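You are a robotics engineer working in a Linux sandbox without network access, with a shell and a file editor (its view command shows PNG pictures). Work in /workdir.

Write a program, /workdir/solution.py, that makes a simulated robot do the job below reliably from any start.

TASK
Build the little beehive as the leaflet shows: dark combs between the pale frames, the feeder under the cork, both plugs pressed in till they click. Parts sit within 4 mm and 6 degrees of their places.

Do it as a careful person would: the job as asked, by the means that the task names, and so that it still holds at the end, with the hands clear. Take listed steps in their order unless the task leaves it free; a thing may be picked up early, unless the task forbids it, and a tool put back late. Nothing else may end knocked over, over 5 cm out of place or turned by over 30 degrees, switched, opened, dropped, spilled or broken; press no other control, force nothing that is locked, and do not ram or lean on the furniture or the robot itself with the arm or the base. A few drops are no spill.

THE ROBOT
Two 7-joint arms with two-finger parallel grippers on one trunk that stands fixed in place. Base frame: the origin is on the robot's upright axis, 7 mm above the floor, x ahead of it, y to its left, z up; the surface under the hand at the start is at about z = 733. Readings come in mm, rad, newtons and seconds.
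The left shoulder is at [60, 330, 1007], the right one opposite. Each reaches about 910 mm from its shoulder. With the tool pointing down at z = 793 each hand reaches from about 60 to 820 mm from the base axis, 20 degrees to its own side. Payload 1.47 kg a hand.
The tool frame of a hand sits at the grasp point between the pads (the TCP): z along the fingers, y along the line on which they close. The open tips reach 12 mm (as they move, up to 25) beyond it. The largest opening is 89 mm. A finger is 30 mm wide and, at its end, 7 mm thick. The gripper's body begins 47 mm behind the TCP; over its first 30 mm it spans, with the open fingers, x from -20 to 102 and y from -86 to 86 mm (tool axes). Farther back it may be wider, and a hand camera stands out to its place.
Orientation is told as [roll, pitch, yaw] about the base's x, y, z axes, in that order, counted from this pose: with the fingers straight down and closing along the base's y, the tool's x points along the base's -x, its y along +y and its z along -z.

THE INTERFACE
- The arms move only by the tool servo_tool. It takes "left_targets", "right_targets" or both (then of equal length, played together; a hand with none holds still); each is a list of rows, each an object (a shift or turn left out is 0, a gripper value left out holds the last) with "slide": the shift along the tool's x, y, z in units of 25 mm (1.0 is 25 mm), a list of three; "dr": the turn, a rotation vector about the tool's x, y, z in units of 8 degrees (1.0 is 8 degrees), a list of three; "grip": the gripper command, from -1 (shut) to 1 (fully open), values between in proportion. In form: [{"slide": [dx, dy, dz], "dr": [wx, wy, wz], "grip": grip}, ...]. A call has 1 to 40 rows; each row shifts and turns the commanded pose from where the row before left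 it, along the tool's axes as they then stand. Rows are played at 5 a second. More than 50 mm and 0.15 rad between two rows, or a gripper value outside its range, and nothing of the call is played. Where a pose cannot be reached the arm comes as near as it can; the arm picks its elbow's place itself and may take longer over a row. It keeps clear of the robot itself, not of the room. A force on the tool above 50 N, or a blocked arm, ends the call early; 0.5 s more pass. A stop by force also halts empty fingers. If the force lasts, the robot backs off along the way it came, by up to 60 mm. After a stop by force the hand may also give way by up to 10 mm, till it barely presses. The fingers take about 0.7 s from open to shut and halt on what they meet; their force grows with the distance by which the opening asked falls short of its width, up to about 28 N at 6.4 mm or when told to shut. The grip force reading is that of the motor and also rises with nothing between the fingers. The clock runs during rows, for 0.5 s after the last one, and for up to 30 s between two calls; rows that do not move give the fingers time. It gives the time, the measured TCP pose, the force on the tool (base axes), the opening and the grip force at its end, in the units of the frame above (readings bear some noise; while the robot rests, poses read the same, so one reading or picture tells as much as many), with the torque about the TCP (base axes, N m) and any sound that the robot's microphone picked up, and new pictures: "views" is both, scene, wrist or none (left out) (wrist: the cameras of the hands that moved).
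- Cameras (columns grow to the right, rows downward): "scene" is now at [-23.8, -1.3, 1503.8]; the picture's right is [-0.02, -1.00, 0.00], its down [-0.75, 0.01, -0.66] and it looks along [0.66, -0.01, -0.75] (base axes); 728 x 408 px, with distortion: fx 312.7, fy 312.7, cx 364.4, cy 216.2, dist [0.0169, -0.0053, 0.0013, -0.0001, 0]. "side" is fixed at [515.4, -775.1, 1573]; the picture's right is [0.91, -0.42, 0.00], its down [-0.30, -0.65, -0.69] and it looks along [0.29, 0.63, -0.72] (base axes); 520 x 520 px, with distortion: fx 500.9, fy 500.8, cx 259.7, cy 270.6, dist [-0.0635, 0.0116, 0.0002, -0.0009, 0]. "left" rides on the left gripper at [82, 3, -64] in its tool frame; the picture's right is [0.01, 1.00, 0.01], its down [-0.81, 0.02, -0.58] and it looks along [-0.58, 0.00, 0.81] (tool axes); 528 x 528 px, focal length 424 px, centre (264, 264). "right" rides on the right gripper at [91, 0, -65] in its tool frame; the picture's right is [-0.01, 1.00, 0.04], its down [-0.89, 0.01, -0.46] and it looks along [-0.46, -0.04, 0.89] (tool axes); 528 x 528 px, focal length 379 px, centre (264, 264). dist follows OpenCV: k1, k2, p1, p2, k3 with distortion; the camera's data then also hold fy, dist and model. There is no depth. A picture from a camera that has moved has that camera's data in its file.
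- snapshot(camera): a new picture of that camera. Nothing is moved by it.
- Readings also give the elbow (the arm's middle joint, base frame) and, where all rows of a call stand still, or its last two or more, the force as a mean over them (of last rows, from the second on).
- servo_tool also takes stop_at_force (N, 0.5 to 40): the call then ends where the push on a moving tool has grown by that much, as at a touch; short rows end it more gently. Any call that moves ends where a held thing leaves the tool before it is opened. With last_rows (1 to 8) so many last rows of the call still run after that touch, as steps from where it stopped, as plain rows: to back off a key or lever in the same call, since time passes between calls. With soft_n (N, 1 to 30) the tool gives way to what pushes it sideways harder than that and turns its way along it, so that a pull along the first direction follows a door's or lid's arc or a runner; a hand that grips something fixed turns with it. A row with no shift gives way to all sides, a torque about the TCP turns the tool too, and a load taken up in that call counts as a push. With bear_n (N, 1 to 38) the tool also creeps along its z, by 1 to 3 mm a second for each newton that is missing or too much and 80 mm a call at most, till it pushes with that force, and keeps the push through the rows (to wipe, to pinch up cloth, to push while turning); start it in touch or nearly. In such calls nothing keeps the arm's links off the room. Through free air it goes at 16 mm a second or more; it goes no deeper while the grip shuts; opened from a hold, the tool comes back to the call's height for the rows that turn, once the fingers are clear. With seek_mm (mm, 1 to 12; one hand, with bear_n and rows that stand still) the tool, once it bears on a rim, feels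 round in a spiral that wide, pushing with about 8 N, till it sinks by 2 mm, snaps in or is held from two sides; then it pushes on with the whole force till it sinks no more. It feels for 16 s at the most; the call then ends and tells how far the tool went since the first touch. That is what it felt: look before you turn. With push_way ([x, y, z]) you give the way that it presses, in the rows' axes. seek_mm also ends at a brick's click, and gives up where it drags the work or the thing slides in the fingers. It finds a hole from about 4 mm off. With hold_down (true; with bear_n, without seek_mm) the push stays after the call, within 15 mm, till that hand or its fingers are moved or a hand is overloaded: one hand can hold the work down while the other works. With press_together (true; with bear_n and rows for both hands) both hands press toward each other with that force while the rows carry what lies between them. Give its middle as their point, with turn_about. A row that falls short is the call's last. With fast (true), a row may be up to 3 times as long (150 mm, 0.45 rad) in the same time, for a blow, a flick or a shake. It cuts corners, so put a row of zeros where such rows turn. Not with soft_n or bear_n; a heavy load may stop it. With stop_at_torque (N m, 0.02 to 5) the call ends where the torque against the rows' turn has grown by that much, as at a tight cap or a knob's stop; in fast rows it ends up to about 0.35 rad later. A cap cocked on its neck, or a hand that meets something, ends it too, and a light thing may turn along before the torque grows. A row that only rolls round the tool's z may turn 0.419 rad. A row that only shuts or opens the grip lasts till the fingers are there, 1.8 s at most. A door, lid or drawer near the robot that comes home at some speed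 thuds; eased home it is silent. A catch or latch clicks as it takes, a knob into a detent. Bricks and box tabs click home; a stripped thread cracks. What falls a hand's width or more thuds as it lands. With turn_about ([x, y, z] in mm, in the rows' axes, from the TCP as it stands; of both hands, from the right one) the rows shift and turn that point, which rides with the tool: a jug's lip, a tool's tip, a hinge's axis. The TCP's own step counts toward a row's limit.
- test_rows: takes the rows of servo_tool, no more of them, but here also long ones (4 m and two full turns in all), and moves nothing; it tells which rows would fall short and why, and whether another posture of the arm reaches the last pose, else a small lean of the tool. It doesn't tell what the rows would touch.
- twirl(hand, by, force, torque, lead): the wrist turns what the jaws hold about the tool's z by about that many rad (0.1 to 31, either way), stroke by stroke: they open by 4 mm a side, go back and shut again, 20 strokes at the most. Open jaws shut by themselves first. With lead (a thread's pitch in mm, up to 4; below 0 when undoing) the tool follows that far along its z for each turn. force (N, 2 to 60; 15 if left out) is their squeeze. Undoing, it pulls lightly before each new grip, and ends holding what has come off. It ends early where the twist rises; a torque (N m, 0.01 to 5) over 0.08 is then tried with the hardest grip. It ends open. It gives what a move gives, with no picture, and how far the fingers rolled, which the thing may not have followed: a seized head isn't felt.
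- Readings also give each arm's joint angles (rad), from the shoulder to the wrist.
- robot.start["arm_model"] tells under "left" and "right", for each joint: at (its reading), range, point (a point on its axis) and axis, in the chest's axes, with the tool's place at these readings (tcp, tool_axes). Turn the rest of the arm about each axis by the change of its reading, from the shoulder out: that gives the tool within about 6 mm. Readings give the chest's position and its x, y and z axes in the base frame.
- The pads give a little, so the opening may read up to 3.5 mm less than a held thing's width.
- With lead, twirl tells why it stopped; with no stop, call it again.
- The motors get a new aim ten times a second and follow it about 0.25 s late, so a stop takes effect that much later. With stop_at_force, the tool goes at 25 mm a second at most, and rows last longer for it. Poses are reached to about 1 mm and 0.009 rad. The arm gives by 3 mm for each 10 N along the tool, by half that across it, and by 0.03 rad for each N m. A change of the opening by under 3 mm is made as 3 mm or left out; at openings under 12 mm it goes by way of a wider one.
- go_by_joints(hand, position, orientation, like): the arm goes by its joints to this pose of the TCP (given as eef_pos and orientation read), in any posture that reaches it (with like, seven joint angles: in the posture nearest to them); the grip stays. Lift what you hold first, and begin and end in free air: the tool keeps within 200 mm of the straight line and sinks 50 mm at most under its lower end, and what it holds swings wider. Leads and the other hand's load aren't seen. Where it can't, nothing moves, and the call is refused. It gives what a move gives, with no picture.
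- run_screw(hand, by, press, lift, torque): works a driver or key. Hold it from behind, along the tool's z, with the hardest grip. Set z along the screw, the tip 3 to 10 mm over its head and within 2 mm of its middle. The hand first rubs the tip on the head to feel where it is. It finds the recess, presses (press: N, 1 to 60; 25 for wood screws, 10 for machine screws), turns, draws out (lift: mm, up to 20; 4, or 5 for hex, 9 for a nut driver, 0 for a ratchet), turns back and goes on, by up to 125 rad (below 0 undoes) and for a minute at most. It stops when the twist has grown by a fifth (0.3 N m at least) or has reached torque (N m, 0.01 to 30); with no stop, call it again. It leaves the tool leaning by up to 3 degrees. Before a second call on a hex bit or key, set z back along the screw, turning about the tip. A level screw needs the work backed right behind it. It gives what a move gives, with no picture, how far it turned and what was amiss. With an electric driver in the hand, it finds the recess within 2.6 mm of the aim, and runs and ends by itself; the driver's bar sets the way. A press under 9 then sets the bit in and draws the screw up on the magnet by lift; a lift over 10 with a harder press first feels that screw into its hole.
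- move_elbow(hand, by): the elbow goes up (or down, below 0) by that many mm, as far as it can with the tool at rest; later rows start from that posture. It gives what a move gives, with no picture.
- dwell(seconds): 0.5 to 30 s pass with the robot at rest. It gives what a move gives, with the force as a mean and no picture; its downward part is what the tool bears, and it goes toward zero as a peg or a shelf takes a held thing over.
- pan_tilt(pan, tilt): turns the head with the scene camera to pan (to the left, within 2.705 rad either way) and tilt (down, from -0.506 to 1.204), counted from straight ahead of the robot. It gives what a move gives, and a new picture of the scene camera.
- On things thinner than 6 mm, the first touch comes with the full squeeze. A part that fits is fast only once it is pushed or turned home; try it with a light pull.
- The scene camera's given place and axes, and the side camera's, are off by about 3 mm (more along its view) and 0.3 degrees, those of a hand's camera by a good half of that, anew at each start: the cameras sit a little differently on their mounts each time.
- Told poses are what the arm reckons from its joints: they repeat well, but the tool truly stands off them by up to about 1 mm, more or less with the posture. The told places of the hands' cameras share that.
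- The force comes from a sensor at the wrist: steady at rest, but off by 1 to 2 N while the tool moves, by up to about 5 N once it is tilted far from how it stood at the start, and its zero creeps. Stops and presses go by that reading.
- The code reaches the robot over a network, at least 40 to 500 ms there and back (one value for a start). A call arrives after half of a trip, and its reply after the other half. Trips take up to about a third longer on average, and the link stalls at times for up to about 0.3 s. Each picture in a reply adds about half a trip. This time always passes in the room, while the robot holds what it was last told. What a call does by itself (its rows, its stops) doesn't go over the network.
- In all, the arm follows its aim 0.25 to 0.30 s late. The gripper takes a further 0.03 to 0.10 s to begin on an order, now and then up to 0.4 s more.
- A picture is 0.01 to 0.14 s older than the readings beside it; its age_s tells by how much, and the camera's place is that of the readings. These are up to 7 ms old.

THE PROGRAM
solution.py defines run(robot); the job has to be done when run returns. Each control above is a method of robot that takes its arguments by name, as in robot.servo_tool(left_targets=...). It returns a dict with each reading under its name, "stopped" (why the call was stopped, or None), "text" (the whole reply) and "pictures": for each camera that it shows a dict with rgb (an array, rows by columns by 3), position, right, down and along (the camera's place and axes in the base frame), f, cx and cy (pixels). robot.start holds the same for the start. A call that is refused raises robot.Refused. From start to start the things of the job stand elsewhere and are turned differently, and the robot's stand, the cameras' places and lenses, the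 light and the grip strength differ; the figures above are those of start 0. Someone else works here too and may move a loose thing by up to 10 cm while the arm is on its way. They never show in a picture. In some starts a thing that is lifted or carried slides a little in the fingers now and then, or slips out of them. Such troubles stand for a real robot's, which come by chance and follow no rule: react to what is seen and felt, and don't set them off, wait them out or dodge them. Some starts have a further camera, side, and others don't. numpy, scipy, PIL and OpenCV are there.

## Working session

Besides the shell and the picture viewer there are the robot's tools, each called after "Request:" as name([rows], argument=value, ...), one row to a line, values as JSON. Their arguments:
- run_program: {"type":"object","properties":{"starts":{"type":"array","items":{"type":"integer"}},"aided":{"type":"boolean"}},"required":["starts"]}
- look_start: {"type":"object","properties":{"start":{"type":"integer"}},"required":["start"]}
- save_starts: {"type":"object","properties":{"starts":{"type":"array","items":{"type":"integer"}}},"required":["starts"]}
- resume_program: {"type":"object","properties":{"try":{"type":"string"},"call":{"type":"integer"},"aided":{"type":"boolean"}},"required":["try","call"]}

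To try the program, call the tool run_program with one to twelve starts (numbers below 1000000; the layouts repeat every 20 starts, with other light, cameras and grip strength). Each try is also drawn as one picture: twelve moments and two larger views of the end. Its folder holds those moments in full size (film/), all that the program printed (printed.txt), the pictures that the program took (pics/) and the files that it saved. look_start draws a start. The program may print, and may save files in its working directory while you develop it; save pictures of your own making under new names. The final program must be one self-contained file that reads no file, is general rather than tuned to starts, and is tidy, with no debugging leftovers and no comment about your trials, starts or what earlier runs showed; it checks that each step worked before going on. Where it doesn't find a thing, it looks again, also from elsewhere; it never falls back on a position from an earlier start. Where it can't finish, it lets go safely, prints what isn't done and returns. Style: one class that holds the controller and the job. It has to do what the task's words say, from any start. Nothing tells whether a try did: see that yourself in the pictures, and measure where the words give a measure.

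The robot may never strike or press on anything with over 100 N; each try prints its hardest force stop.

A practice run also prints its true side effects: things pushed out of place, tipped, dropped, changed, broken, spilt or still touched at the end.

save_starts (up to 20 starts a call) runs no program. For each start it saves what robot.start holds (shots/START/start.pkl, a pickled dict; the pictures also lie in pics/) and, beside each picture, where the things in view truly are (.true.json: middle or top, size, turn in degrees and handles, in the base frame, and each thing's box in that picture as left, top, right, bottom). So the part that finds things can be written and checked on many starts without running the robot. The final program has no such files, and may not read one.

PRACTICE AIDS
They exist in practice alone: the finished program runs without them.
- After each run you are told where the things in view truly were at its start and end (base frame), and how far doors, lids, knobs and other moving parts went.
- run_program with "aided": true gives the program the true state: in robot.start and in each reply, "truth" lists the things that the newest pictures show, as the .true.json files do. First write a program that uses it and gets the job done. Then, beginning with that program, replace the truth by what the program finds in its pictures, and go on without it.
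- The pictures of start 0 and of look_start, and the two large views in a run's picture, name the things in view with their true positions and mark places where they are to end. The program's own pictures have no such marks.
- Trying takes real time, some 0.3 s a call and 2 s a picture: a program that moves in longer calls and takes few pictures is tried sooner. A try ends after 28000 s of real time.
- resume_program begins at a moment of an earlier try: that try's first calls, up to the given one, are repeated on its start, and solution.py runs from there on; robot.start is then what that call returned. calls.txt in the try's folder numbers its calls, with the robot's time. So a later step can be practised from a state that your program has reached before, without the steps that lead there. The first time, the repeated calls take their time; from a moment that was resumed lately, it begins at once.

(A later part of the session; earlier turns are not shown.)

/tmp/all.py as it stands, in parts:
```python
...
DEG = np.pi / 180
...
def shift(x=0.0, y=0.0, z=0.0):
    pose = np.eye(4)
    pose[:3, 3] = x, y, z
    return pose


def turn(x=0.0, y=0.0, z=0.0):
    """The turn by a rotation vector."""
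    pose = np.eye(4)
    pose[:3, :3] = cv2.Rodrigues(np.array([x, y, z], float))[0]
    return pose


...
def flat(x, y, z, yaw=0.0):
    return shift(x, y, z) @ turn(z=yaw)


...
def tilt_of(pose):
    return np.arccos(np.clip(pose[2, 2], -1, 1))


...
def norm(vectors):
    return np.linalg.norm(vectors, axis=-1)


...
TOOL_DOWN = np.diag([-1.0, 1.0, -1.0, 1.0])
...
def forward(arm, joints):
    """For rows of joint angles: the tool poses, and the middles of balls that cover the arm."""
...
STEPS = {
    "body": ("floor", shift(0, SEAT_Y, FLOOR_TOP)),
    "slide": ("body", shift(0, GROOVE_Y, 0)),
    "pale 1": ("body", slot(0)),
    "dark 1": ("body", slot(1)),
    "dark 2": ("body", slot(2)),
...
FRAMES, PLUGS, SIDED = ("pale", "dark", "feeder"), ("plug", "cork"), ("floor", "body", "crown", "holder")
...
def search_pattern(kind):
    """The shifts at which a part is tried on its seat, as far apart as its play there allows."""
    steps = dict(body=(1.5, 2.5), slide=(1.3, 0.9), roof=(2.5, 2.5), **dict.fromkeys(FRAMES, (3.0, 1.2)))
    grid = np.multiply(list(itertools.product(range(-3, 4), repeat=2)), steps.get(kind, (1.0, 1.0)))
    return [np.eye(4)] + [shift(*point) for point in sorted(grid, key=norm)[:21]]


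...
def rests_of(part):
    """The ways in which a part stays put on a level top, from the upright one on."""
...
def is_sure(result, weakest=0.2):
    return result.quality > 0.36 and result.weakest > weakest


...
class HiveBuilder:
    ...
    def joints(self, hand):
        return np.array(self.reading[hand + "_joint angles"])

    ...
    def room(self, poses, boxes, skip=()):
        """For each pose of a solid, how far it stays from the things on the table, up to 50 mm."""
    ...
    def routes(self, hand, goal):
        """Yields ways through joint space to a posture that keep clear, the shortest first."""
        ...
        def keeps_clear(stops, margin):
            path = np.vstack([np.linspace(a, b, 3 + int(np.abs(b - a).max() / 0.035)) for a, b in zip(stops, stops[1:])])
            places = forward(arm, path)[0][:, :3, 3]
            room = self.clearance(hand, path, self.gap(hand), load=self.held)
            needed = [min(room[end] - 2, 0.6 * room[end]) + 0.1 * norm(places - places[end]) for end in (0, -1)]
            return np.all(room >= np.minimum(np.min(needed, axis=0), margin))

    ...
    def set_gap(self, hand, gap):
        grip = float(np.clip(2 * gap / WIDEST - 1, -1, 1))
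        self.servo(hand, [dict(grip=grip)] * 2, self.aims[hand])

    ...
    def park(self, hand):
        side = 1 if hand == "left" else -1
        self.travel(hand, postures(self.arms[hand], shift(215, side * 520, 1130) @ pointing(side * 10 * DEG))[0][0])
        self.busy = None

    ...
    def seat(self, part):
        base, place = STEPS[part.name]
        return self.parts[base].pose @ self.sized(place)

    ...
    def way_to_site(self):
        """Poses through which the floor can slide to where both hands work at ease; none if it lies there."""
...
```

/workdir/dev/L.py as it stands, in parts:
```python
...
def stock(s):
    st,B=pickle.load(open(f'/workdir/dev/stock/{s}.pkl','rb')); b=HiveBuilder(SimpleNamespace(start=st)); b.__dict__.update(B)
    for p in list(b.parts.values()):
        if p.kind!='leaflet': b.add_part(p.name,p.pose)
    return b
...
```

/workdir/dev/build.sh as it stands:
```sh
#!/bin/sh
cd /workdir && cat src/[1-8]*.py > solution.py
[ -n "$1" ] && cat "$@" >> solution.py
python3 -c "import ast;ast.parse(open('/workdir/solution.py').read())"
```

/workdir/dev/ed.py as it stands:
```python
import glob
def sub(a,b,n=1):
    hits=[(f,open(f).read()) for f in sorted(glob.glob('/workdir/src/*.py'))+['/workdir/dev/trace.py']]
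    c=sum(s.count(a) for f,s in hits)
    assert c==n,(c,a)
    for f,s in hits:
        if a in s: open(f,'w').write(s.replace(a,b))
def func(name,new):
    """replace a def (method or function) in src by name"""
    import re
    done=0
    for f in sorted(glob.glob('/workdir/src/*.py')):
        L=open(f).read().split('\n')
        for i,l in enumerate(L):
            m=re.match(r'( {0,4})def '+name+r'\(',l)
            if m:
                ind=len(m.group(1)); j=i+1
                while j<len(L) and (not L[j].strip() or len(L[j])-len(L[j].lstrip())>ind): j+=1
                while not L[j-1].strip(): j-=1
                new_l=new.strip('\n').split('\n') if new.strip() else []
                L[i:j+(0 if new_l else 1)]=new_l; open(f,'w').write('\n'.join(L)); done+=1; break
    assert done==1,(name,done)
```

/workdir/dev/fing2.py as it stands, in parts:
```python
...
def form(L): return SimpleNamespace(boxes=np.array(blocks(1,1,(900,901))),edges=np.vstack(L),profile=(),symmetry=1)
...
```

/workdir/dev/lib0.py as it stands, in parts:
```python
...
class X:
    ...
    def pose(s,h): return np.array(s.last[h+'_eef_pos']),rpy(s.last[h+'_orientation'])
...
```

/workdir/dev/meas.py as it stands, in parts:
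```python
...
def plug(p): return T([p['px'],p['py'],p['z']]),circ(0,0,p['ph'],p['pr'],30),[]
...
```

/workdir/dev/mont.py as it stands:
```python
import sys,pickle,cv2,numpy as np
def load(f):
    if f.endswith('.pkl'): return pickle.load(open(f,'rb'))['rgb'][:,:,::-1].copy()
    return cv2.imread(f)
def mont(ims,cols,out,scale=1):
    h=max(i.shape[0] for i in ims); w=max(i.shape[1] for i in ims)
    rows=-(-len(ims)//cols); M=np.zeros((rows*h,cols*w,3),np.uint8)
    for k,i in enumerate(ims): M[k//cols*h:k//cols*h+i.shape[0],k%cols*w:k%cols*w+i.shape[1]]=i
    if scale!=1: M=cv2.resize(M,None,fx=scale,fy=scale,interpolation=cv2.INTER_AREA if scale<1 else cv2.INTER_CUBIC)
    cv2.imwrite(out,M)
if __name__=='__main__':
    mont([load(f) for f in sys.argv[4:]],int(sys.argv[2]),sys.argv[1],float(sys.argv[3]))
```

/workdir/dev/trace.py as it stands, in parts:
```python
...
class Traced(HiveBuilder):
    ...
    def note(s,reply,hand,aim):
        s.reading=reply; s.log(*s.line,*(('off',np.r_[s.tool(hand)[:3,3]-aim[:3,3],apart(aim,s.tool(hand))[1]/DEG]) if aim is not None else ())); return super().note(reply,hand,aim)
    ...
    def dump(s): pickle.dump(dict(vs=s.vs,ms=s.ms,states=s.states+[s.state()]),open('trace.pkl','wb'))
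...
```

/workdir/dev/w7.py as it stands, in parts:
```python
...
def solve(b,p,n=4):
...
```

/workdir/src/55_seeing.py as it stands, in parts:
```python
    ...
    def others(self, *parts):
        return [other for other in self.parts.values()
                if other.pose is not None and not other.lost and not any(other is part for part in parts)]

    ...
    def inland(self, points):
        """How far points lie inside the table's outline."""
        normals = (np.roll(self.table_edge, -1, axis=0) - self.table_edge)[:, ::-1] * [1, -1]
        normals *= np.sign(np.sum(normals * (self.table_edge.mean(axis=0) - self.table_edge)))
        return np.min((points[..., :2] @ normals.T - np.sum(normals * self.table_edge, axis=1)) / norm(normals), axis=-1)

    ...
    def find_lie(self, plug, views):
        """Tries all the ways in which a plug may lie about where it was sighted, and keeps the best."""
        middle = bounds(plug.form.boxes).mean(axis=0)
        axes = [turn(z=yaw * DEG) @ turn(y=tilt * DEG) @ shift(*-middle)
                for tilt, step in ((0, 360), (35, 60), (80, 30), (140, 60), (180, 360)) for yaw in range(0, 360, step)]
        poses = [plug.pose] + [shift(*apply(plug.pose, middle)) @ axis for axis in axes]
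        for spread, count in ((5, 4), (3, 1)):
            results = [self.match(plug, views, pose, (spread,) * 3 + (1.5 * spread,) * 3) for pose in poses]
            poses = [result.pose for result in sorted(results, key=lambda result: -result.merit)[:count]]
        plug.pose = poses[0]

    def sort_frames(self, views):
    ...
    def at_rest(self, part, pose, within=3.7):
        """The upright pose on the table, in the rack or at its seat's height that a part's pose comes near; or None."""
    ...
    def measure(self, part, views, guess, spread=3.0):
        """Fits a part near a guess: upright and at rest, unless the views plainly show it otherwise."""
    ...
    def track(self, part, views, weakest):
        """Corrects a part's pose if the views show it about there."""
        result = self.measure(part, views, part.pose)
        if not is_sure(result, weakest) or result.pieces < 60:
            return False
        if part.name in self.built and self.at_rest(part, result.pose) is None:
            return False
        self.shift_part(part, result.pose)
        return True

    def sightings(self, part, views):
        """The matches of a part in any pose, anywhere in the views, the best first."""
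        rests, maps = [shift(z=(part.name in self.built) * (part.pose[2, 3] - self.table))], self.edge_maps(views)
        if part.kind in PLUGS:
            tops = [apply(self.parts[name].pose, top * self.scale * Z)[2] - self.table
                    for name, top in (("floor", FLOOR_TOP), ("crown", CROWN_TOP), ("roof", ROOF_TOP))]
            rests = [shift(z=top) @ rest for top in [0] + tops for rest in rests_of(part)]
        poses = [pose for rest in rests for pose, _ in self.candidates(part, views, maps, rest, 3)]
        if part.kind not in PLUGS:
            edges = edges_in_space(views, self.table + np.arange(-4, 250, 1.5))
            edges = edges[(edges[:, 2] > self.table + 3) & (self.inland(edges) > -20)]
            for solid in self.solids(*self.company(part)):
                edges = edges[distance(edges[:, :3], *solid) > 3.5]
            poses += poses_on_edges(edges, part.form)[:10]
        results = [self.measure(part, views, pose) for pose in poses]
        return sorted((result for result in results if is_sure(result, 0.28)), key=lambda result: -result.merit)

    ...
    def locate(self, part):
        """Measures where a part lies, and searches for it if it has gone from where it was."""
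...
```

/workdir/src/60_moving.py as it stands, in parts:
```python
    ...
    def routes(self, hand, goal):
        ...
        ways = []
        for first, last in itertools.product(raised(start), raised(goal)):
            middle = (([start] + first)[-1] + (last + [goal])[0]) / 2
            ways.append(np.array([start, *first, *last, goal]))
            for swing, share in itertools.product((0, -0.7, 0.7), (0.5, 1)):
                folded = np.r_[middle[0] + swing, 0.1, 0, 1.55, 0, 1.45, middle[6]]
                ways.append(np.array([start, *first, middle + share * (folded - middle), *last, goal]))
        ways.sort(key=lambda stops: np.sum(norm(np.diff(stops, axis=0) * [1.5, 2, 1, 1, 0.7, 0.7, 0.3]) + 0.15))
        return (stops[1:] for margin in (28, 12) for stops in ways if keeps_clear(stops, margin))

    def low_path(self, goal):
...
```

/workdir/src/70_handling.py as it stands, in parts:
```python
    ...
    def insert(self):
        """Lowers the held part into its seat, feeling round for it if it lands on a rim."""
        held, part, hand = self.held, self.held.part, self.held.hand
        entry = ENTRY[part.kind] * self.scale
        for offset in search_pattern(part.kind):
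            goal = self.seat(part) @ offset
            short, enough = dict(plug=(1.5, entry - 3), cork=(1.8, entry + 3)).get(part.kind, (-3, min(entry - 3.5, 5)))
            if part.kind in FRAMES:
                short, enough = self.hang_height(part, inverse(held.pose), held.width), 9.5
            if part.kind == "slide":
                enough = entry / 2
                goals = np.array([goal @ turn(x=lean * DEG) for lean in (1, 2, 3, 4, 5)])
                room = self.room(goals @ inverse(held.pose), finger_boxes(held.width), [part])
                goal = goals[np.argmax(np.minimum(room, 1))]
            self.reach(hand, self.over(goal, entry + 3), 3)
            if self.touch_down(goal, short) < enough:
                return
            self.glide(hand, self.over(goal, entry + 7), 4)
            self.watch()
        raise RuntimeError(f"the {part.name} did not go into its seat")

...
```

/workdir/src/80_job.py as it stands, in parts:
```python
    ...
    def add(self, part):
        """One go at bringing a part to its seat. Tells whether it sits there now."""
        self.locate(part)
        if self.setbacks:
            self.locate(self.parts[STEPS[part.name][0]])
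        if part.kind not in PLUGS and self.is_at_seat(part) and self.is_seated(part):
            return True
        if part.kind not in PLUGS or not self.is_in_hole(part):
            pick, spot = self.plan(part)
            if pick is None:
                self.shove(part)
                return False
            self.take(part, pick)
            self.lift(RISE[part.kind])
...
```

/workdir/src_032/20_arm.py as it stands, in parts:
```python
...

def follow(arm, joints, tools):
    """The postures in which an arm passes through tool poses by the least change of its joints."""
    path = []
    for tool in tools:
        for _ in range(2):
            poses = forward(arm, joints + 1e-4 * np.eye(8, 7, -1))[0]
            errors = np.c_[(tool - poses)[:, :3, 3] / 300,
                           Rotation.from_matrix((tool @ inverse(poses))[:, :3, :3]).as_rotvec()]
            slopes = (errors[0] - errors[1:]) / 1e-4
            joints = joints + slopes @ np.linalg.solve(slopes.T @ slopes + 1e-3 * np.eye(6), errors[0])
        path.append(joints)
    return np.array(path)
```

```bash
cd /workdir/dev; cat > /tmp/e.py <<'E'
from ed import *
sub('''        plug.pose = poses[0]
''','''        return poses[0]
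''')
sub('''"""Tries all the ways in which a plug may lie about where it was sighted, and keeps the best."""''','''"""The best match among all the ways in which a plug may lie about where it was sighted."""''')
sub('''        result = self.measure(part, views, part.pose)
        if not is_sure(result, weakest)''','''        fallen = part.kind in PLUGS and self.at_rest(part, part.pose) is None
        result = self.measure(part, views, self.find_lie(part, views) if fallen else part.pose)
        if not is_sure(result, weakest)''')
sub('''            if part.kind in PLUGS:
                part.pose = (self.sightings(part, close) or [result])[0].pose
''','')
sub('''def follow(arm, joints, tools):
''','''def legs(arm, start, end):
    """Postures that cut a move by the joints into legs so straight that the robot seeks no way of its own."""
    places = forward(arm, np.linspace(start, end, 11))[0][:, :3, 3]
    chord = np.linspace(places[0], places[-1], 11)
    if norm(places - chord).max() < 130 and places[:, 2].min() > chord[:, 2].min() - 30:
        return [end]
    return legs(arm, start, (start + end) / 2) + legs(arm, (start + end) / 2, end)


def follow(arm, joints, tools):
''')
sub('''        return (stops[1:] for margin in (28, 12) for stops in ways if keeps_clear(stops, margin))
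''','''        return ([stop for pair in zip(stops, stops[1:]) for stop in legs(arm, *pair)]
                for margin in (28, 12) for stops in ways if keeps_clear(stops, margin))
''')
func('travel','''    def go(self, hand, joints):
        """Moves an arm by its joints. Tells whether it took about the posture that was asked."""
        tool = forward(self.arms[hand], joints)[0][0]
        angles = Rotation.from_matrix((tool @ TOOL_DOWN)[:3, :3]).as_euler("xyz")
        reply = self.robot.go_by_joints(hand=hand, position=tool[:3, 3].tolist(), orientation=angles.tolist(),
                                        like=joints.tolist())
        if self.note(reply, hand, tool):
            raise RuntimeError("the arm was stopped on its way")
        return np.abs(self.joints(hand) - joints).max() < 0.5

    def travel(self, hand, goal, gap=None):
        """Takes an arm to a posture, after parking the other one."""
        if self.busy not in (None, hand):
            self.park(self.busy)
        self.busy = hand
        if gap is not None:
            self.set_gap(hand, gap)
        for attempt in range(7):
            stops = next(itertools.islice(self.routes(hand, goal), attempt * (attempt + 1) // 2, None), None)
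            with contextlib.suppress(self.robot.Refused):
                if stops and all(self.go(hand, joints) for joints in stops[:-1]):
                    self.go(hand, goal)
                    return
        raise LookupError("the arm found no free way")
''')
sub('''        self.locate(part)
        if self.setbacks:
            self.locate(self.parts[STEPS[part.name][0]])
''','''        doubtful = [self.parts[STEPS[part.name][0]]] if self.setbacks else []
        for thing in [part, *doubtful] if part.lost else [*doubtful, part]:
            self.locate(thing)
''')
sub('''        for offset in search_pattern(part.kind):
            goal = self.seat(part) @ offset
            short, enough = dict(plug=(1.5, entry - 3), cork=(1.8, entry + 3)).get(part.kind, (-3, min(entry - 3.5, 5)))
''','''        for misses, offset in enumerate(search_pattern(part.kind)):
            goal = self.seat(part) @ offset
            limits = dict(plug=(1.5, entry - 3), cork=(1.8, entry + 3), crown=(-3, min(1.5 + 0.15 * misses, 2.5)))
            short, enough = limits.get(part.kind, (-3, min(entry - 3.5, 5)))
''')
E
./py /tmp/e.py; cat > mc.py <<'E'
from w7 import *
import L
L.grips_for=_g if False else L.grips_for
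kind=sys.argv[1]
for seed in map(int,sys.argv[2:]):
    rng=np.random.default_rng(seed); lay=seed%20; b=stock(lay); st=b.way_to_site()
    if st: b.parts['floor'].pose=st[-1]
    name=kind if kind!='frame' else ['pale 1','dark 1','dark 2','dark 3','pale 2','feeder'][rng.integers(6)]
    for n in STEPS:
        if n==name: break
        b.parts[n].pose=b.seat(b.parts[n]); b.built.append(n)
    p=b.parts[name]; a,c=p.pose[:2,3].copy(),b.seat(p)[:2,3]; rests=rests_of(p)[1:] if kind!='frame' else [shift(z=9.5*b.scale)@turn(y=np.pi/2)@shift(z=-50)]
    while True:
        xy=a+(c-a)*rng.uniform(0,.8)+rng.normal(size=2)*45; T=flat(*xy,b.table,rng.uniform(0,7))@rests[rng.integers(len(rests))]
        if b.room(T[None],p.form.boxes,[p])[0]>0 and b.inland(T[:3,3])>40: break
    p.pose=T; b.setbacks=1; t=time.time(); o=solve(b,p,3)
    print(seed,name,f'tilt {tilt_of(T)/DEG:.0f} room {b.room(T[None],p.form.boxes,[p])[0]:.0f}','OK' if ' pick ' in o[-1] else 'FAIL',len(o)-1,'' if ' pick ' in o[-1] else o,f'{time.time()-t:.0f}s',flush=True)
    if ' pick ' not in o[-1]: p.pose=T; pickle.dump((lay,name,b.built,{q.name:q.pose for q in b.others()}),open(f'/tmp/mc_{kind}{seed}.pkl','wb'))
E
(./py mc.py plug $(seq 0 19) > /tmp/a.txt 2>&1 &  ./py mc.py frame $(seq 0 39) > /tmp/b.txt 2>&1; ./py mc.py slide $(seq 0 19) >> /tmp/b.txt 2>&1; wait) > /dev/null 2>&1 &
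cd ..; sh dev/build.sh dev/trace.py
```

```text
(no output)
```

Request:
run_program(starts=[120,121,122,123,124,125,126,127,131,135])

```text
start 120: the program ran to its end; ended at 908 s after 516 calls; force stops 0; side effects: none; picture: runs/034_start120/film.png
truly, at the start (base frame, mm): hive floor middle [671.0, -22.0, 747.0], turned -78.0 degrees; yellow hive body middle [938.0, -317.0, 789.0], turned -149.0 degrees; pale wax frame middle [732.0, -404.0, 794.0], turned -81.0 degrees; dark comb frame middle [699.0, -194.0, 794.0], turned -81.0 degrees; dark comb frame middle [726.0, -362.0, 794.0], turned -81.0 degrees; dark comb frame middle [719.0, -320.0, 794.0], turned -81.0 degrees; pale wax frame middle [713.0, -278.0, 794.0], turned -81.0 degrees; green feeder middle [706.0, -236.0, 794.0], turned -81.0 degrees; crown board middle [854.0, 23.0, 742.0], turned -86.0 degrees; blue entrance slide middle [564.0, 221.0, 760.0], turned -81.0 degrees; zinc hive roof middle [747.0, 306.0, 765.0], turned -135.0 degrees; cork bung middle [501.0, 236.0, 742.0], turned 133.0 degrees; red cell plug middle [713.0, 137.0, 745.0], turned -71.0 degrees
truly, at the end (base frame, mm): hive floor middle [469.0, 3.0, 747.0], turned -76.0 degrees; yellow hive body middle [477.0, 4.0, 809.0], turned -76.0 degrees; pale wax frame middle [462.0, 83.0, 812.0], turned -76.0 degrees; dark comb frame middle [469.0, 52.0, 812.0], turned -76.0 degrees; dark comb frame middle [478.0, 21.0, 812.0], turned -76.0 degrees; dark comb frame middle [485.0, -10.0, 812.0], turned -76.0 degrees; pale wax frame middle [493.0, -41.0, 812.0], turned -76.0 degrees; green feeder middle [502.0, -72.0, 812.0], turned -76.0 degrees; crown board middle [481.0, 5.0, 868.0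], turned -76.0 degrees; blue entrance slide middle [407.0, -13.0, 780.0], turned 104.0 degrees; zinc hive roof middle [481.0, 4.0, 881.0], turned 104.0 degrees; cork bung middle [501.0, -74.0, 868.0], turned 87.0 degrees; red cell plug middle [481.0, 5.0, 865.0], turned -86.0 degrees
Setback: the feeder slipped out of the fingers
The hive is built.
t 908 real 1069 calls 516 pics 174

start 121: the program ran to its end; ended at 1145 s after 588 calls; force stops 0; side effects: none; picture: runs/034_start121/film.png
truly, at the start (base frame, mm): hive floor middle [523.0, -25.0, 753.0], turned -176.0 degrees; yellow hive body middle [850.0, -353.0, 797.0], turned -145.0 degrees; pale wax frame middle [608.0, -388.0, 803.0], turned -91.0 degrees; dark comb frame middle [611.0, -162.0, 803.0], turned -91.0 degrees; dark comb frame middle [609.0, -343.0, 803.0], turned -91.0 degrees; dark comb frame middle [610.0, -298.0, 803.0], turned -91.0 degrees; pale wax frame middle [610.0, -253.0, 803.0], turned -91.0 degrees; green feeder middle [611.0, -208.0, 803.0], turned -91.0 degrees; crown board middle [776.0, 0.0, 748.0], turned -1.0 degrees; blue entrance slide middle [547.0, 260.0, 766.0], turned -91.0 degrees; zinc hive roof middle [734.0, 198.0, 771.0], turned 180.0 degrees; cork bung middle [456.0, 196.0, 747.0], turned -130.0 degrees; red cell plug middle [578.0, 236.0, 750.0], turned -40.0 degrees
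truly, at the end (base frame, mm): hive floor middle [451.0, -2.0, 753.0], turned -176.0 degrees; yellow hive body middle [451.0, -13.0, 818.0], turned -176.0 degrees; pale wax frame middle [537.0, -11.0, 821.0], turned 4.0 degrees; dark comb frame middle [468.0, -16.0, 821.0], turned 4.0 degrees; dark comb frame middle [434.0, -19.0, 821.0], turned 4.0 degrees; dark comb frame middle [503.0, -15.0, 821.0], turned 4.0 degrees; pale wax frame middle [401.0, -21.0, 821.0], turned 4.0 degrees; green feeder middle [366.0, -24.0, 821.0], turned 4.0 degrees; crown board middle [450.0, -19.0, 881.0], turned -176.0 degrees; blue entrance slide middle [446.0, 64.0, 788.0], turned 4.0 degrees; zinc hive roof middle [451.0, -19.0, 895.0], turned -176.0 degrees; cork bung middle [365.0, -25.0, 881.0], turned -156.0 degrees; red cell plug middle [450.0, -19.0, 878.0], turned 30.0 degrees
Setback: the plug slipped out of the fingers
The hive is built.
t 1145 real 1393 calls 588 pics 196

start 122: the program ran to its end; ended at 783 s after 484 calls; force stops 0; side effects: none; picture: runs/034_start122/film.png
truly, at the start (base frame, mm): hive floor middle [551.0, 78.0, 755.0], turned -29.0 degrees; yellow hive body middle [871.0, -278.0, 797.0], turned 169.0 degrees; pale wax frame middle [660.0, -328.0, 803.0], turned -89.0 degrees; dark comb frame middle [656.0, -112.0, 803.0], turned -89.0 degrees; dark comb frame middle [659.0, -285.0, 803.0], turned -89.0 degrees; dark comb frame middle [658.0, -242.0, 803.0], turned -89.0 degrees; pale wax frame middle [658.0, -199.0, 803.0], turned -89.0 degrees; green feeder middle [657.0, -155.0, 803.0], turned -89.0 degrees; crown board middle [777.0, 58.0, 750.0], turned -107.0 degrees; blue entrance slide middle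 [579.0, 321.0, 768.0], turned -88.0 degrees; zinc hive roof middle [728.0, 374.0, 773.0], turned -79.0 degrees; cork bung middle [895.0, 265.0, 750.0], turned -81.0 degrees; red cell plug middle [539.0, 245.0, 753.0], turned 167.0 degrees
truly, at the end (base frame, mm): hive floor middle [449.0, 0.0, 755.0], turned -28.0 degrees; yellow hive body middle [453.0, 8.0, 818.0], turned -28.0 degrees; pale wax frame middle [383.0, 50.0, 820.0], turned -28.0 degrees; dark comb frame middle [469.0, 5.0, 820.0], turned -28.0 degrees; dark comb frame middle [440.0, 21.0, 820.0], turned -28.0 degrees; dark comb frame middle [412.0, 35.0, 820.0], turned -28.0 degrees; pale wax frame middle [498.0, -10.0, 820.0], turned -28.0 degrees; green feeder middle [526.0, -27.0, 820.0], turned -28.0 degrees; crown board middle [455.0, 12.0, 878.0], turned -28.0 degrees; blue entrance slide middle [419.0, -57.0, 789.0], turned 152.0 degrees; zinc hive roof middle [455.0, 11.0, 891.0], turned 151.0 degrees; cork bung middle [527.0, -27.0, 877.0], turned -109.0 degrees; red cell plug middle [455.0, 12.0, 874.0], turned 139.0 degrees
The hive is built.
t 782 real 954 calls 484 pics 163

start 123: the program ran to its end; ended at 967 s after 472 calls; force stops 0; side effects: none; picture: runs/034_start123/film.png
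truly, at the start (base frame, mm): hive floor middle [546.0, -38.0, 756.0], turned 15.0 degrees; yellow hive body middle [863.0, -317.0, 798.0], turned 141.0 degrees; pale wax frame middle [589.0, -409.0, 804.0], turned -96.0 degrees; dark comb frame middle [612.0, -197.0, 804.0], turned -96.0 degrees; dark comb frame middle [593.0, -367.0, 804.0], turned -96.0 degrees; dark comb frame middle [598.0, -324.0, 804.0], turned -96.0 degrees; pale wax frame middle [603.0, -282.0, 804.0], turned -96.0 degrees; green feeder middle [607.0, -239.0, 804.0], turned -96.0 degrees; crown board middle [806.0, -31.0, 751.0], turned -97.0 degrees; blue entrance slide middle [588.0, 238.0, 769.0], turned -96.0 degrees; zinc hive roof middle [779.0, 280.0, 774.0], turned -77.0 degrees; cork bung middle [591.0, 166.0, 751.0], turned 7.0 degrees; red cell plug middle [594.0, 291.0, 756.0], turned -101.0 degrees
truly, at the end (base frame, mm): hive floor middle [465.0, -29.0, 756.0], turned 15.0 degrees; yellow hive body middle [463.0, -21.0, 818.0], turned 15.0 degrees; pale wax frame middle [509.0, -3.0, 821.0], turned 15.0 degrees; dark comb frame middle [478.0, -12.0, 821.0], turned 15.0 degrees; dark comb frame middle [414.0, -29.0, 821.0], turned 15.0 degrees; dark comb frame middle [446.0, -21.0, 821.0], turned 15.0 degrees; pale wax frame middle [383.0, -38.0, 821.0], turned 15.0 degrees; green feeder middle [539.0, 5.0, 821.0], turned 15.0 degrees; crown board middle [461.0, -16.0, 878.0], turned 15.0 degrees; blue entrance slide middle [481.0, -91.0, 790.0], turned -165.0 degrees; zinc hive roof middle [460.0, -18.0, 891.0], turned -165.0 degrees; cork bung middle [539.0, 5.0, 877.0], turned -8.0 degrees; red cell plug middle [461.0, -16.0, 875.0], turned -145.0 degrees
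The hive is built.
t 967 real 1106 calls 472 pics 157

start 124: the program ran to its end; ended at 817 s after 480 calls; force stops 0; side effects: none; picture: runs/034_start124/film.png
truly, at the start (base frame, mm): hive floor middle [549.0, 87.0, 748.0], turned -96.0 degrees; yellow hive body middle [908.0, -197.0, 791.0], turned 151.0 degrees; pale wax frame middle [636.0, -351.0, 797.0], turned -87.0 degrees; dark comb frame middle [624.0, -129.0, 797.0], turned -87.0 degrees; dark comb frame middle [634.0, -306.0, 797.0], turned -87.0 degrees; dark comb frame middle [631.0, -262.0, 797.0], turned -87.0 degrees; pale wax frame middle [629.0, -217.0, 797.0], turned -87.0 degrees; green feeder middle [626.0, -173.0, 797.0], turned -87.0 degrees; crown board middle [798.0, 108.0, 743.0], turned -86.0 degrees; blue entrance slide middle [530.0, 291.0, 761.0], turned -87.0 degrees; zinc hive roof middle [723.0, 428.0, 766.0], turned 83.0 degrees; cork bung middle [566.0, 466.0, 742.0], turned 12.0 degrees; red cell plug middle [458.0, 288.0, 745.0], turned 175.0 degrees
truly, at the end (base frame, mm): hive floor middle [424.0, 45.0, 748.0], turned -97.0 degrees; yellow hive body middle [434.0, 43.0, 812.0], turned -97.0 degrees; pale wax frame middle [449.0, 126.0, 815.0], turned -97.0 degrees; dark comb frame middle [436.0, 25.0, 815.0], turned -96.0 degrees; dark comb frame middle [441.0, 59.0, 815.0], turned -97.0 degrees; dark comb frame middle [444.0, 92.0, 815.0], turned -97.0 degrees; pale wax frame middle [432.0, -8.0, 815.0], turned -97.0 degrees; green feeder middle [430.0, -42.0, 815.0], turned -97.0 degrees; crown board middle [439.0, 41.0, 874.0], turned -97.0 degrees; blue entrance slide middle [358.0, 52.0, 782.0], turned 83.0 degrees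; zinc hive roof middle [439.0, 40.0, 888.0], turned 83.0 degrees; cork bung middle [429.0, -43.0, 873.0], turned -55.0 degrees; red cell plug middle [439.0, 41.0, 871.0], turned 138.0 degrees
The hive is built.
t 817 real 960 calls 480 pics 156

start 125: the program ran to its end; ended at 805 s after 469 calls; force stops 0; side effects: none; picture: runs/034_start125/film.png
truly, at the start (base frame, mm): hive floor middle [593.0, -29.0, 744.0], turned -164.0 degrees; yellow hive body middle [916.0, -241.0, 786.0], turned 15.0 degrees; pale wax frame middle [700.0, -357.0, 791.0], turned -83.0 degrees; dark comb frame middle [675.0, -146.0, 791.0], turned -83.0 degrees; dark comb frame middle [695.0, -315.0, 791.0], turned -83.0 degrees; dark comb frame middle [690.0, -273.0, 791.0], turned -83.0 degrees; pale wax frame middle [685.0, -231.0, 791.0], turned -83.0 degrees; green feeder middle [680.0, -188.0, 791.0], turned -83.0 degrees; crown board middle [859.0, -26.0, 740.0], turned -87.0 degrees; blue entrance slide middle [556.0, 274.0, 757.0], turned -83.0 degrees; zinc hive roof middle [752.0, 338.0, 762.0], turned 131.0 degrees; cork bung middle [420.0, 219.0, 739.0], turned -19.0 degrees; red cell plug middle [494.0, 192.0, 742.0], turned -160.0 degrees
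truly, at the end (base frame, mm): hive floor middle [483.0, 11.0, 744.0], turned -164.0 degrees; yellow hive body middle [486.0, 2.0, 806.0], turned -164.0 degrees; pale wax frame middle [565.0, 21.0, 809.0], turned 16.0 degrees; dark comb frame middle [472.0, -8.0, 809.0], turned 16.0 degrees; dark comb frame middle [535.0, 11.0, 809.0], turned 16.0 degrees; dark comb frame middle [503.0, 2.0, 809.0], turned 16.0 degrees; pale wax frame middle [441.0, -15.0, 809.0], turned 16.0 degrees; green feeder middle [410.0, -24.0, 809.0], turned 16.0 degrees; crown board middle [487.0, -3.0, 865.0], turned -164.0 degrees; blue entrance slide middle [466.0, 72.0, 777.0], turned 16.0 degrees; zinc hive roof middle [488.0, -3.0, 878.0], turned 16.0 degrees; cork bung middle [409.0, -26.0, 865.0], turned -33.0 degrees; red cell plug middle [487.0, -3.0, 862.0], turned -173.0 degrees
The hive is built.
t 805 real 944 calls 469 pics 155

start 126: the program ran to its end; ended at 752 s after 476 calls; force stops 0; side effects: none; picture: runs/034_start126/film.png
truly, at the start (base frame, mm): hive floor middle [493.0, 142.0, 752.0], turned 77.0 degrees; yellow hive body middle [924.0, -176.0, 796.0], turned -68.0 degrees; pale wax frame middle [617.0, -301.0, 802.0], turned -90.0 degrees; dark comb frame middle [615.0, -74.0, 802.0], turned -90.0 degrees; dark comb frame middle [617.0, -255.0, 802.0], turned -90.0 degrees; dark comb frame middle [616.0, -210.0, 802.0], turned -90.0 degrees; pale wax frame middle [616.0, -165.0, 802.0], turned -90.0 degrees; green feeder middle [616.0, -119.0, 802.0], turned -90.0 degrees; crown board middle [727.0, 107.0, 747.0], turned -120.0 degrees; blue entrance slide middle [542.0, 347.0, 765.0], turned -90.0 degrees; zinc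 hive roof middle [718.0, 509.0, 770.0], turned 79.0 degrees; cork bung middle [488.0, 506.0, 746.0], turned -121.0 degrees; red cell plug middle [573.0, 398.0, 749.0], turned -3.0 degrees
truly, at the end (base frame, mm): hive floor middle [420.0, 60.0, 752.0], turned 77.0 degrees; yellow hive body middle [411.0, 61.0, 818.0], turned 77.0 degrees; pale wax frame middle [417.0, 112.0, 821.0], turned -103.0 degrees; dark comb frame middle [410.0, 78.0, 821.0], turned -103.0 degrees; dark comb frame middle [395.0, 11.0, 821.0], turned 77.0 degrees; dark comb frame middle [402.0, 45.0, 821.0], turned -103.0 degrees; pale wax frame middle [386.0, -22.0, 821.0], turned -103.0 degrees; green feeder middle [425.0, 146.0, 821.0], turned -103.0 degrees; crown board middle [406.0, 61.0, 881.0], turned 77.0 degrees; blue entrance slide middle [486.0, 44.0, 787.0], turned -103.0 degrees; zinc hive roof middle [408.0, 62.0, 895.0], turned 77.0 degrees; cork bung middle [426.0, 145.0, 880.0], turned -164.0 degrees; red cell plug middle [406.0, 61.0, 877.0], turned -76.0 degrees
The hive is built.
t 752 real 897 calls 476 pics 157

start 127: the program ran to its end; ended at 856 s after 536 calls; force stops 0; side effects: none; picture: runs/034_start127/film.png
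truly, at the start (base frame, mm): hive floor middle [475.0, 62.0, 754.0], turned 153.0 degrees; yellow hive body middle [919.0, -298.0, 797.0], turned -65.0 degrees; pale wax frame middle [692.0, -348.0, 803.0], turned -84.0 degrees; dark comb frame middle [669.0, -130.0, 803.0], turned -84.0 degrees; dark comb frame middle [687.0, -304.0, 803.0], turned -84.0 degrees; dark comb frame middle [683.0, -261.0, 803.0], turned -84.0 degrees; pale wax frame middle [678.0, -217.0, 803.0], turned -84.0 degrees; green feeder middle [674.0, -174.0, 803.0], turned -84.0 degrees; crown board middle [749.0, 129.0, 749.0], turned 58.0 degrees; blue entrance slide middle [556.0, 282.0, 767.0], turned -84.0 degrees; zinc hive roof middle [699.0, 436.0, 772.0], turned 11.0 degrees; cork bung middle [427.0, 246.0, 749.0], turned -90.0 degrees; red cell plug middle [623.0, 291.0, 752.0], turned -125.0 degrees
truly, at the end (base frame, mm): hive floor middle [466.0, 2.0, 754.0], turned 154.0 degrees; yellow hive body middle [461.0, -6.0, 818.0], turned 154.0 degrees; pale wax frame middle [414.0, 11.0, 821.0], turned -26.0 degrees; dark comb frame middle [475.0, -18.0, 821.0], turned -26.0 degrees; dark comb frame middle [504.0, -32.0, 821.0], turned -26.0 degrees; dark comb frame middle [444.0, -4.0, 821.0], turned -26.0 degrees; pale wax frame middle [534.0, -46.0, 821.0], turned -26.0 degrees; green feeder middle [385.0, 26.0, 821.0], turned -26.0 degrees; crown board middle [458.0, -11.0, 879.0], turned 154.0 degrees; blue entrance slide middle [494.0, 61.0, 788.0], turned -26.0 degrees; zinc hive roof middle [459.0, -11.0, 892.0], turned -26.0 degrees; cork bung middle [383.0, 26.0, 878.0], turned 154.0 degrees; red cell plug middle [458.0, -11.0, 875.0], turned -150.0 degrees
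Setback: the floor is no longer where it was
The hive is built.
t 856 real 999 calls 536 pics 184

start 131: the program ran to its end; ended at 735 s after 475 calls; force stops 0; side effects: none; picture: runs/034_start131/film.png
truly, at the start (base frame, mm): hive floor middle [588.0, -40.0, 756.0], turned 53.0 degrees; yellow hive body middle [800.0, -522.0, 799.0], turned 135.0 degrees; pale wax frame middle [578.0, -470.0, 805.0], turned -101.0 degrees; dark comb frame middle [621.0, -252.0, 805.0], turned -101.0 degrees; dark comb frame middle [587.0, -426.0, 805.0], turned -101.0 degrees; dark comb frame middle [595.0, -383.0, 805.0], turned -101.0 degrees; pale wax frame middle [604.0, -339.0, 805.0], turned -101.0 degrees; green feeder middle [613.0, -296.0, 805.0], turned -101.0 degrees; crown board middle [826.0, -149.0, 751.0], turned -97.0 degrees; blue entrance slide middle [636.0, 181.0, 769.0], turned -101.0 degrees; zinc hive roof middle [869.0, 218.0, 774.0], turned -104.0 degrees; cork bung middle [576.0, 181.0, 751.0], turned 169.0 degrees; red cell plug middle [689.0, 165.0, 754.0], turned 26.0 degrees
truly, at the end (base frame, mm): hive floor middle [481.0, -16.0, 756.0], turned 53.0 degrees; yellow hive body middle [474.0, -12.0, 821.0], turned 53.0 degrees; pale wax frame middle [419.0, -76.0, 823.0], turned -127.0 degrees; dark comb frame middle [439.0, -48.0, 823.0], turned -128.0 degrees; dark comb frame middle [459.0, -22.0, 823.0], turned -127.0 degrees; dark comb frame middle [480.0, 5.0, 823.0], turned -127.0 degrees; pale wax frame middle [500.0, 32.0, 823.0], turned -127.0 degrees; green feeder middle [521.0, 58.0, 823.0], turned -127.0 degrees; crown board middle [471.0, -9.0, 882.0], turned 53.0 degrees; blue entrance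 slide middle [534.0, -57.0, 791.0], turned -127.0 degrees; zinc hive roof middle [470.0, -9.0, 896.0], turned -128.0 degrees; cork bung middle [522.0, 58.0, 882.0], turned 162.0 degrees; red cell plug middle [471.0, -9.0, 879.0], turned -11.0 degrees
The hive is built.
t 735 real 870 calls 475 pics 157

start 135: the program ran to its end; ended at 920 s after 560 calls; force stops 0; side effects: none; picture: runs/034_start135/film.png
truly, at the start (base frame, mm): hive floor middle [544.0, -49.0, 761.0], turned 66.0 degrees; yellow hive body middle [861.0, -389.0, 804.0], turned 50.0 degrees; pale wax frame middle [592.0, -460.0, 810.0], turned -104.0 degrees; dark comb frame middle [645.0, -246.0, 810.0], turned -104.0 degrees; dark comb frame middle [603.0, -417.0, 810.0], turned -104.0 degrees; dark comb frame middle [614.0, -374.0, 810.0], turned -104.0 degrees; pale wax frame middle [624.0, -331.0, 810.0], turned -104.0 degrees; green feeder middle [635.0, -289.0, 810.0], turned -104.0 degrees; crown board middle [779.0, -98.0, 756.0], turned -102.0 degrees; blue entrance slide middle [679.0, 184.0, 774.0], turned -104.0 degrees; zinc hive roof middle [928.0, 288.0, 779.0], turned -78.0 degrees; cork bung middle [576.0, 139.0, 756.0], turned -136.0 degrees; red cell plug middle [633.0, 134.0, 758.0], turned -134.0 degrees
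truly, at the end (base frame, mm): hive floor middle [456.0, -20.0, 761.0], turned 65.0 degrees; yellow hive body middle [447.0, -17.0, 825.0], turned 65.0 degrees; pale wax frame middle [463.0, 30.0, 828.0], turned -115.0 degrees; dark comb frame middle [422.0, -60.0, 828.0], turned -115.0 degrees; dark comb frame middle [449.0, 1.0, 828.0], turned -115.0 degrees; dark comb frame middle [435.0, -30.0, 828.0], turned -115.0 degrees; pale wax frame middle [407.0, -90.0, 828.0], turned -115.0 degrees; green feeder middle [478.0, 61.0, 828.0], turned -115.0 degrees; crown board middle [443.0, -16.0, 886.0], turned 65.0 degrees; blue entrance slide middle [515.0, -48.0, 795.0], turned -115.0 degrees; zinc hive roof middle [443.0, -13.0, 899.0], turned -115.0 degrees; cork bung middle [478.0, 60.0, 886.0], turned -161.0 degrees; red cell plug middle [443.0, -16.0, 883.0], turned -159.0 degrees
Setback: the floor is no longer where it was
Setback: the roof slipped out of the fingers
The hive is built.
t 920 real 1083 calls 560 pics 196
```

```bash
cd /workdir && cat /tmp/a.txt | tail -30; echo ------; cat /tmp/b.txt | tail -70; ps aux | grep mc.py | head; grep -c leant runs/034*/log.txt; ls; wc -l src/*
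```

```text
0 plug tilt 69 room 50 OK 0  31s
1 plug tilt 69 room 19 OK 0  18s
2 plug tilt 90 room 50 OK 0  32s
3 plug tilt 69 room 50 OK 0  263s
4 plug tilt 90 room 15 FAIL 0 ['(442,185,32)no hand can get at the plug'] 17s
5 plug tilt 180 room 21 FAIL 2 ['(511,219,0) shove l from [510. 249. 768.] lean 0 46s', '(512,179,0) shove l from [540. 179. 768.] lean 0 68s', '(484,168,0) shove r from [458. 171. 768.] lean 0 62s'] 176s
6 plug tilt 90 room 21 OK 0  16s
7 plug tilt 69 room 50 OK 0  119s
8 plug tilt 180 room 32 FAIL 2 ['(569,105,0) shove l from [557. 127. 782.] lean 35 46s', '(605,86,0) shove l from [597. 108. 782.] lean 35 25s', '(637,63,-153) shove l from [632.  86. 782.] lean 35 35s'] 106s
9 plug tilt 69 room 50 OK 0  156s
10 plug tilt 180 room 12 FAIL 1 ['(649,261,0) shove l from [624. 266. 785.] lean 0 16s', '(675,247,0)no hand can get at the plug'] 25s
11 plug tilt 90 room 22 OK 0  35s
12 plug tilt 90 room 8 OK 0  58s
13 plug tilt 69 room 18 OK 0  72s
14 plug tilt 180 room 5 FAIL 2 ['(600,99,0) shove r from [605. 124. 765.] lean 50 36s', '(619,37,0) shove l from [636.  61. 774.] lean 0 44s', '(608,-1,-63) shove r from [590. -19. 774.] lean 0 45s'] 125s
15 plug tilt 90 room 13 OK 0  34s
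16 plug tilt 90 room 50 OK 0  10s
17 plug tilt 69 room 50 OK 0  34s
18 plug tilt 180 room 50 FAIL 2 ['(534,226,0) shove l from [519. 250. 773.] lean 0 49s', '(541,197,90) shove l from [523. 219. 773.] lean 0 44s', '(567,182,90) shove l from [551. 205. 773.] lean 0 47s'] 140s
19 plug tilt 90 room 43 OK 0  27s
------
0 feeder tilt 90 room 8 OK 0  7s
1 dark 2 tilt 90 room 4 OK 0  4s
2 feeder tilt 90 room 0 OK 0  3s
3 pale 2 tilt 90 room 6 OK 0  6s
4 pale 2 tilt 90 room 24 OK 0  5s
5 pale 2 tilt 90 room 14 OK 0  5s
6 dark 2 tilt 90 room 20 OK 0  6s
7 feeder tilt 90 room 45 OK 0  7s
8 pale 2 tilt 90 room 38 OK 1  181s
9 dark 2 tilt 90 room 9 OK 0  7s
10 pale 2 tilt 90 room 0 OK 0  8s
11 pale 1 tilt 90 room 2 OK 1  81s
12 dark 3 tilt 90 room 5 OK 0  3s
13 feeder tilt 90 room 3 OK 1  42s
14 pale 1 tilt 90 room 22 OK 0  8s
15 feeder tilt 90 room 8 OK 0  3s
16 dark 3 tilt 90 room 33 OK 0  5s
17 pale 2 tilt 90 room 9 OK 0  6s
18 feeder tilt 90 room 7 OK 1  32s
19 dark 3 tilt 90 room 37 OK 0  5s
20 feeder tilt 90 room 1 OK 0  5s
21 dark 1 tilt 90 room 18 OK 0  5s
22 pale 2 tilt 90 room 33 OK 0  4s
23 pale 1 tilt 90 room 7 OK 1  47s
24 dark 2 tilt 90 room 13 OK 0  4s
25 dark 3 tilt 90 room 2 OK 0  4s
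26 feeder tilt 90 room 2 OK 1  16s
27 pale 1 tilt 90 room 7 OK 0  8s
28 dark 3 tilt 90 room 4 OK 1  26s
29 feeder tilt 90 room 18 OK 0  7s
30 pale 1 tilt 90 room 22 OK 1  81s
31 dark 3 tilt 90 room 40 OK 0  8s
32 feeder tilt 90 room 8 FAIL 0 ['(643,-18,-80)no hand can get at the feeder'] 24s
33 feeder tilt 90 room 5 OK 1  45s
34 pale 1 tilt 90 room 5 OK 0  8s
35 pale 1 tilt 90 room 18 OK 0  4s
36 dark 2 tilt 90 room 13 OK 1  65s
37 pale 1 tilt 90 room 50 OK 0  8s
38 dark 1 tilt 90 room 32 OK 0  10s
39 feeder tilt 90 room 2 OK 0  4s
0 slide tilt 90 room 8 OK 0  4s
1 slide tilt 90 room 8 OK 0  3s
2 slide tilt 90 room 3 OK 0  3s
3 slide tilt 90 room 50 OK 0  56s
4 slide tilt 90 room 19 OK 0  36s
5 slide tilt 90 room 1 OK 0  11s
6 slide tilt 90 room 16 OK 0  3s
7 slide tilt 90 room 23 OK 0  19s
8 slide tilt 90 room 13 OK 0  12s
9 slide tilt 90 room 25 OK 0  6s
10 slide tilt 90 room 14 OK 0  3s
11 slide tilt 90 room 21 OK 0  8s
12 slide tilt 90 room 22 OK 0  2s
13 slide tilt 90 room 6 OK 0  21s
14 slide tilt 90 room 31 OK 0  2s
15 slide tilt 90 room 39 OK 0  10s
16 slide tilt 90 room 41 OK 0  35s
17 slide tilt 90 room 33 OK 0  11s
18 slide tilt 90 room 50 OK 0  15s
19 slide tilt 90 room 5 OK 0  5s
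agent    11849  0.0  0.0   4320  2652 ?        S    04:32   0:00 grep mc.py
runs/034_start120/log.txt:0
runs/034_start121/log.txt:0
runs/034_start122/log.txt:0
runs/034_start123/log.txt:0
runs/034_start124/log.txt:0
runs/034_start125/log.txt:0
runs/034_start126/log.txt:0
runs/034_start127/log.txt:0
runs/034_start131/log.txt:0
runs/034_start135/log.txt:0
dev
pics
runs
shots
solution.py
src
src_027
src_032
start0
v
   102 src/10_geometry.py
   104 src/20_arm.py
    53 src/25_solids.py
   163 src/30_parts.py
   171 src/35_grips.py
   203 src/40_vision.py
    85 src/45_cloud.py
    43 src/50_builder.py
   368 src/55_seeing.py
   193 src/60_moving.py
   164 src/65_planning.py
   155 src/70_handling.py
   135 src/80_job.py
  1939 total
```

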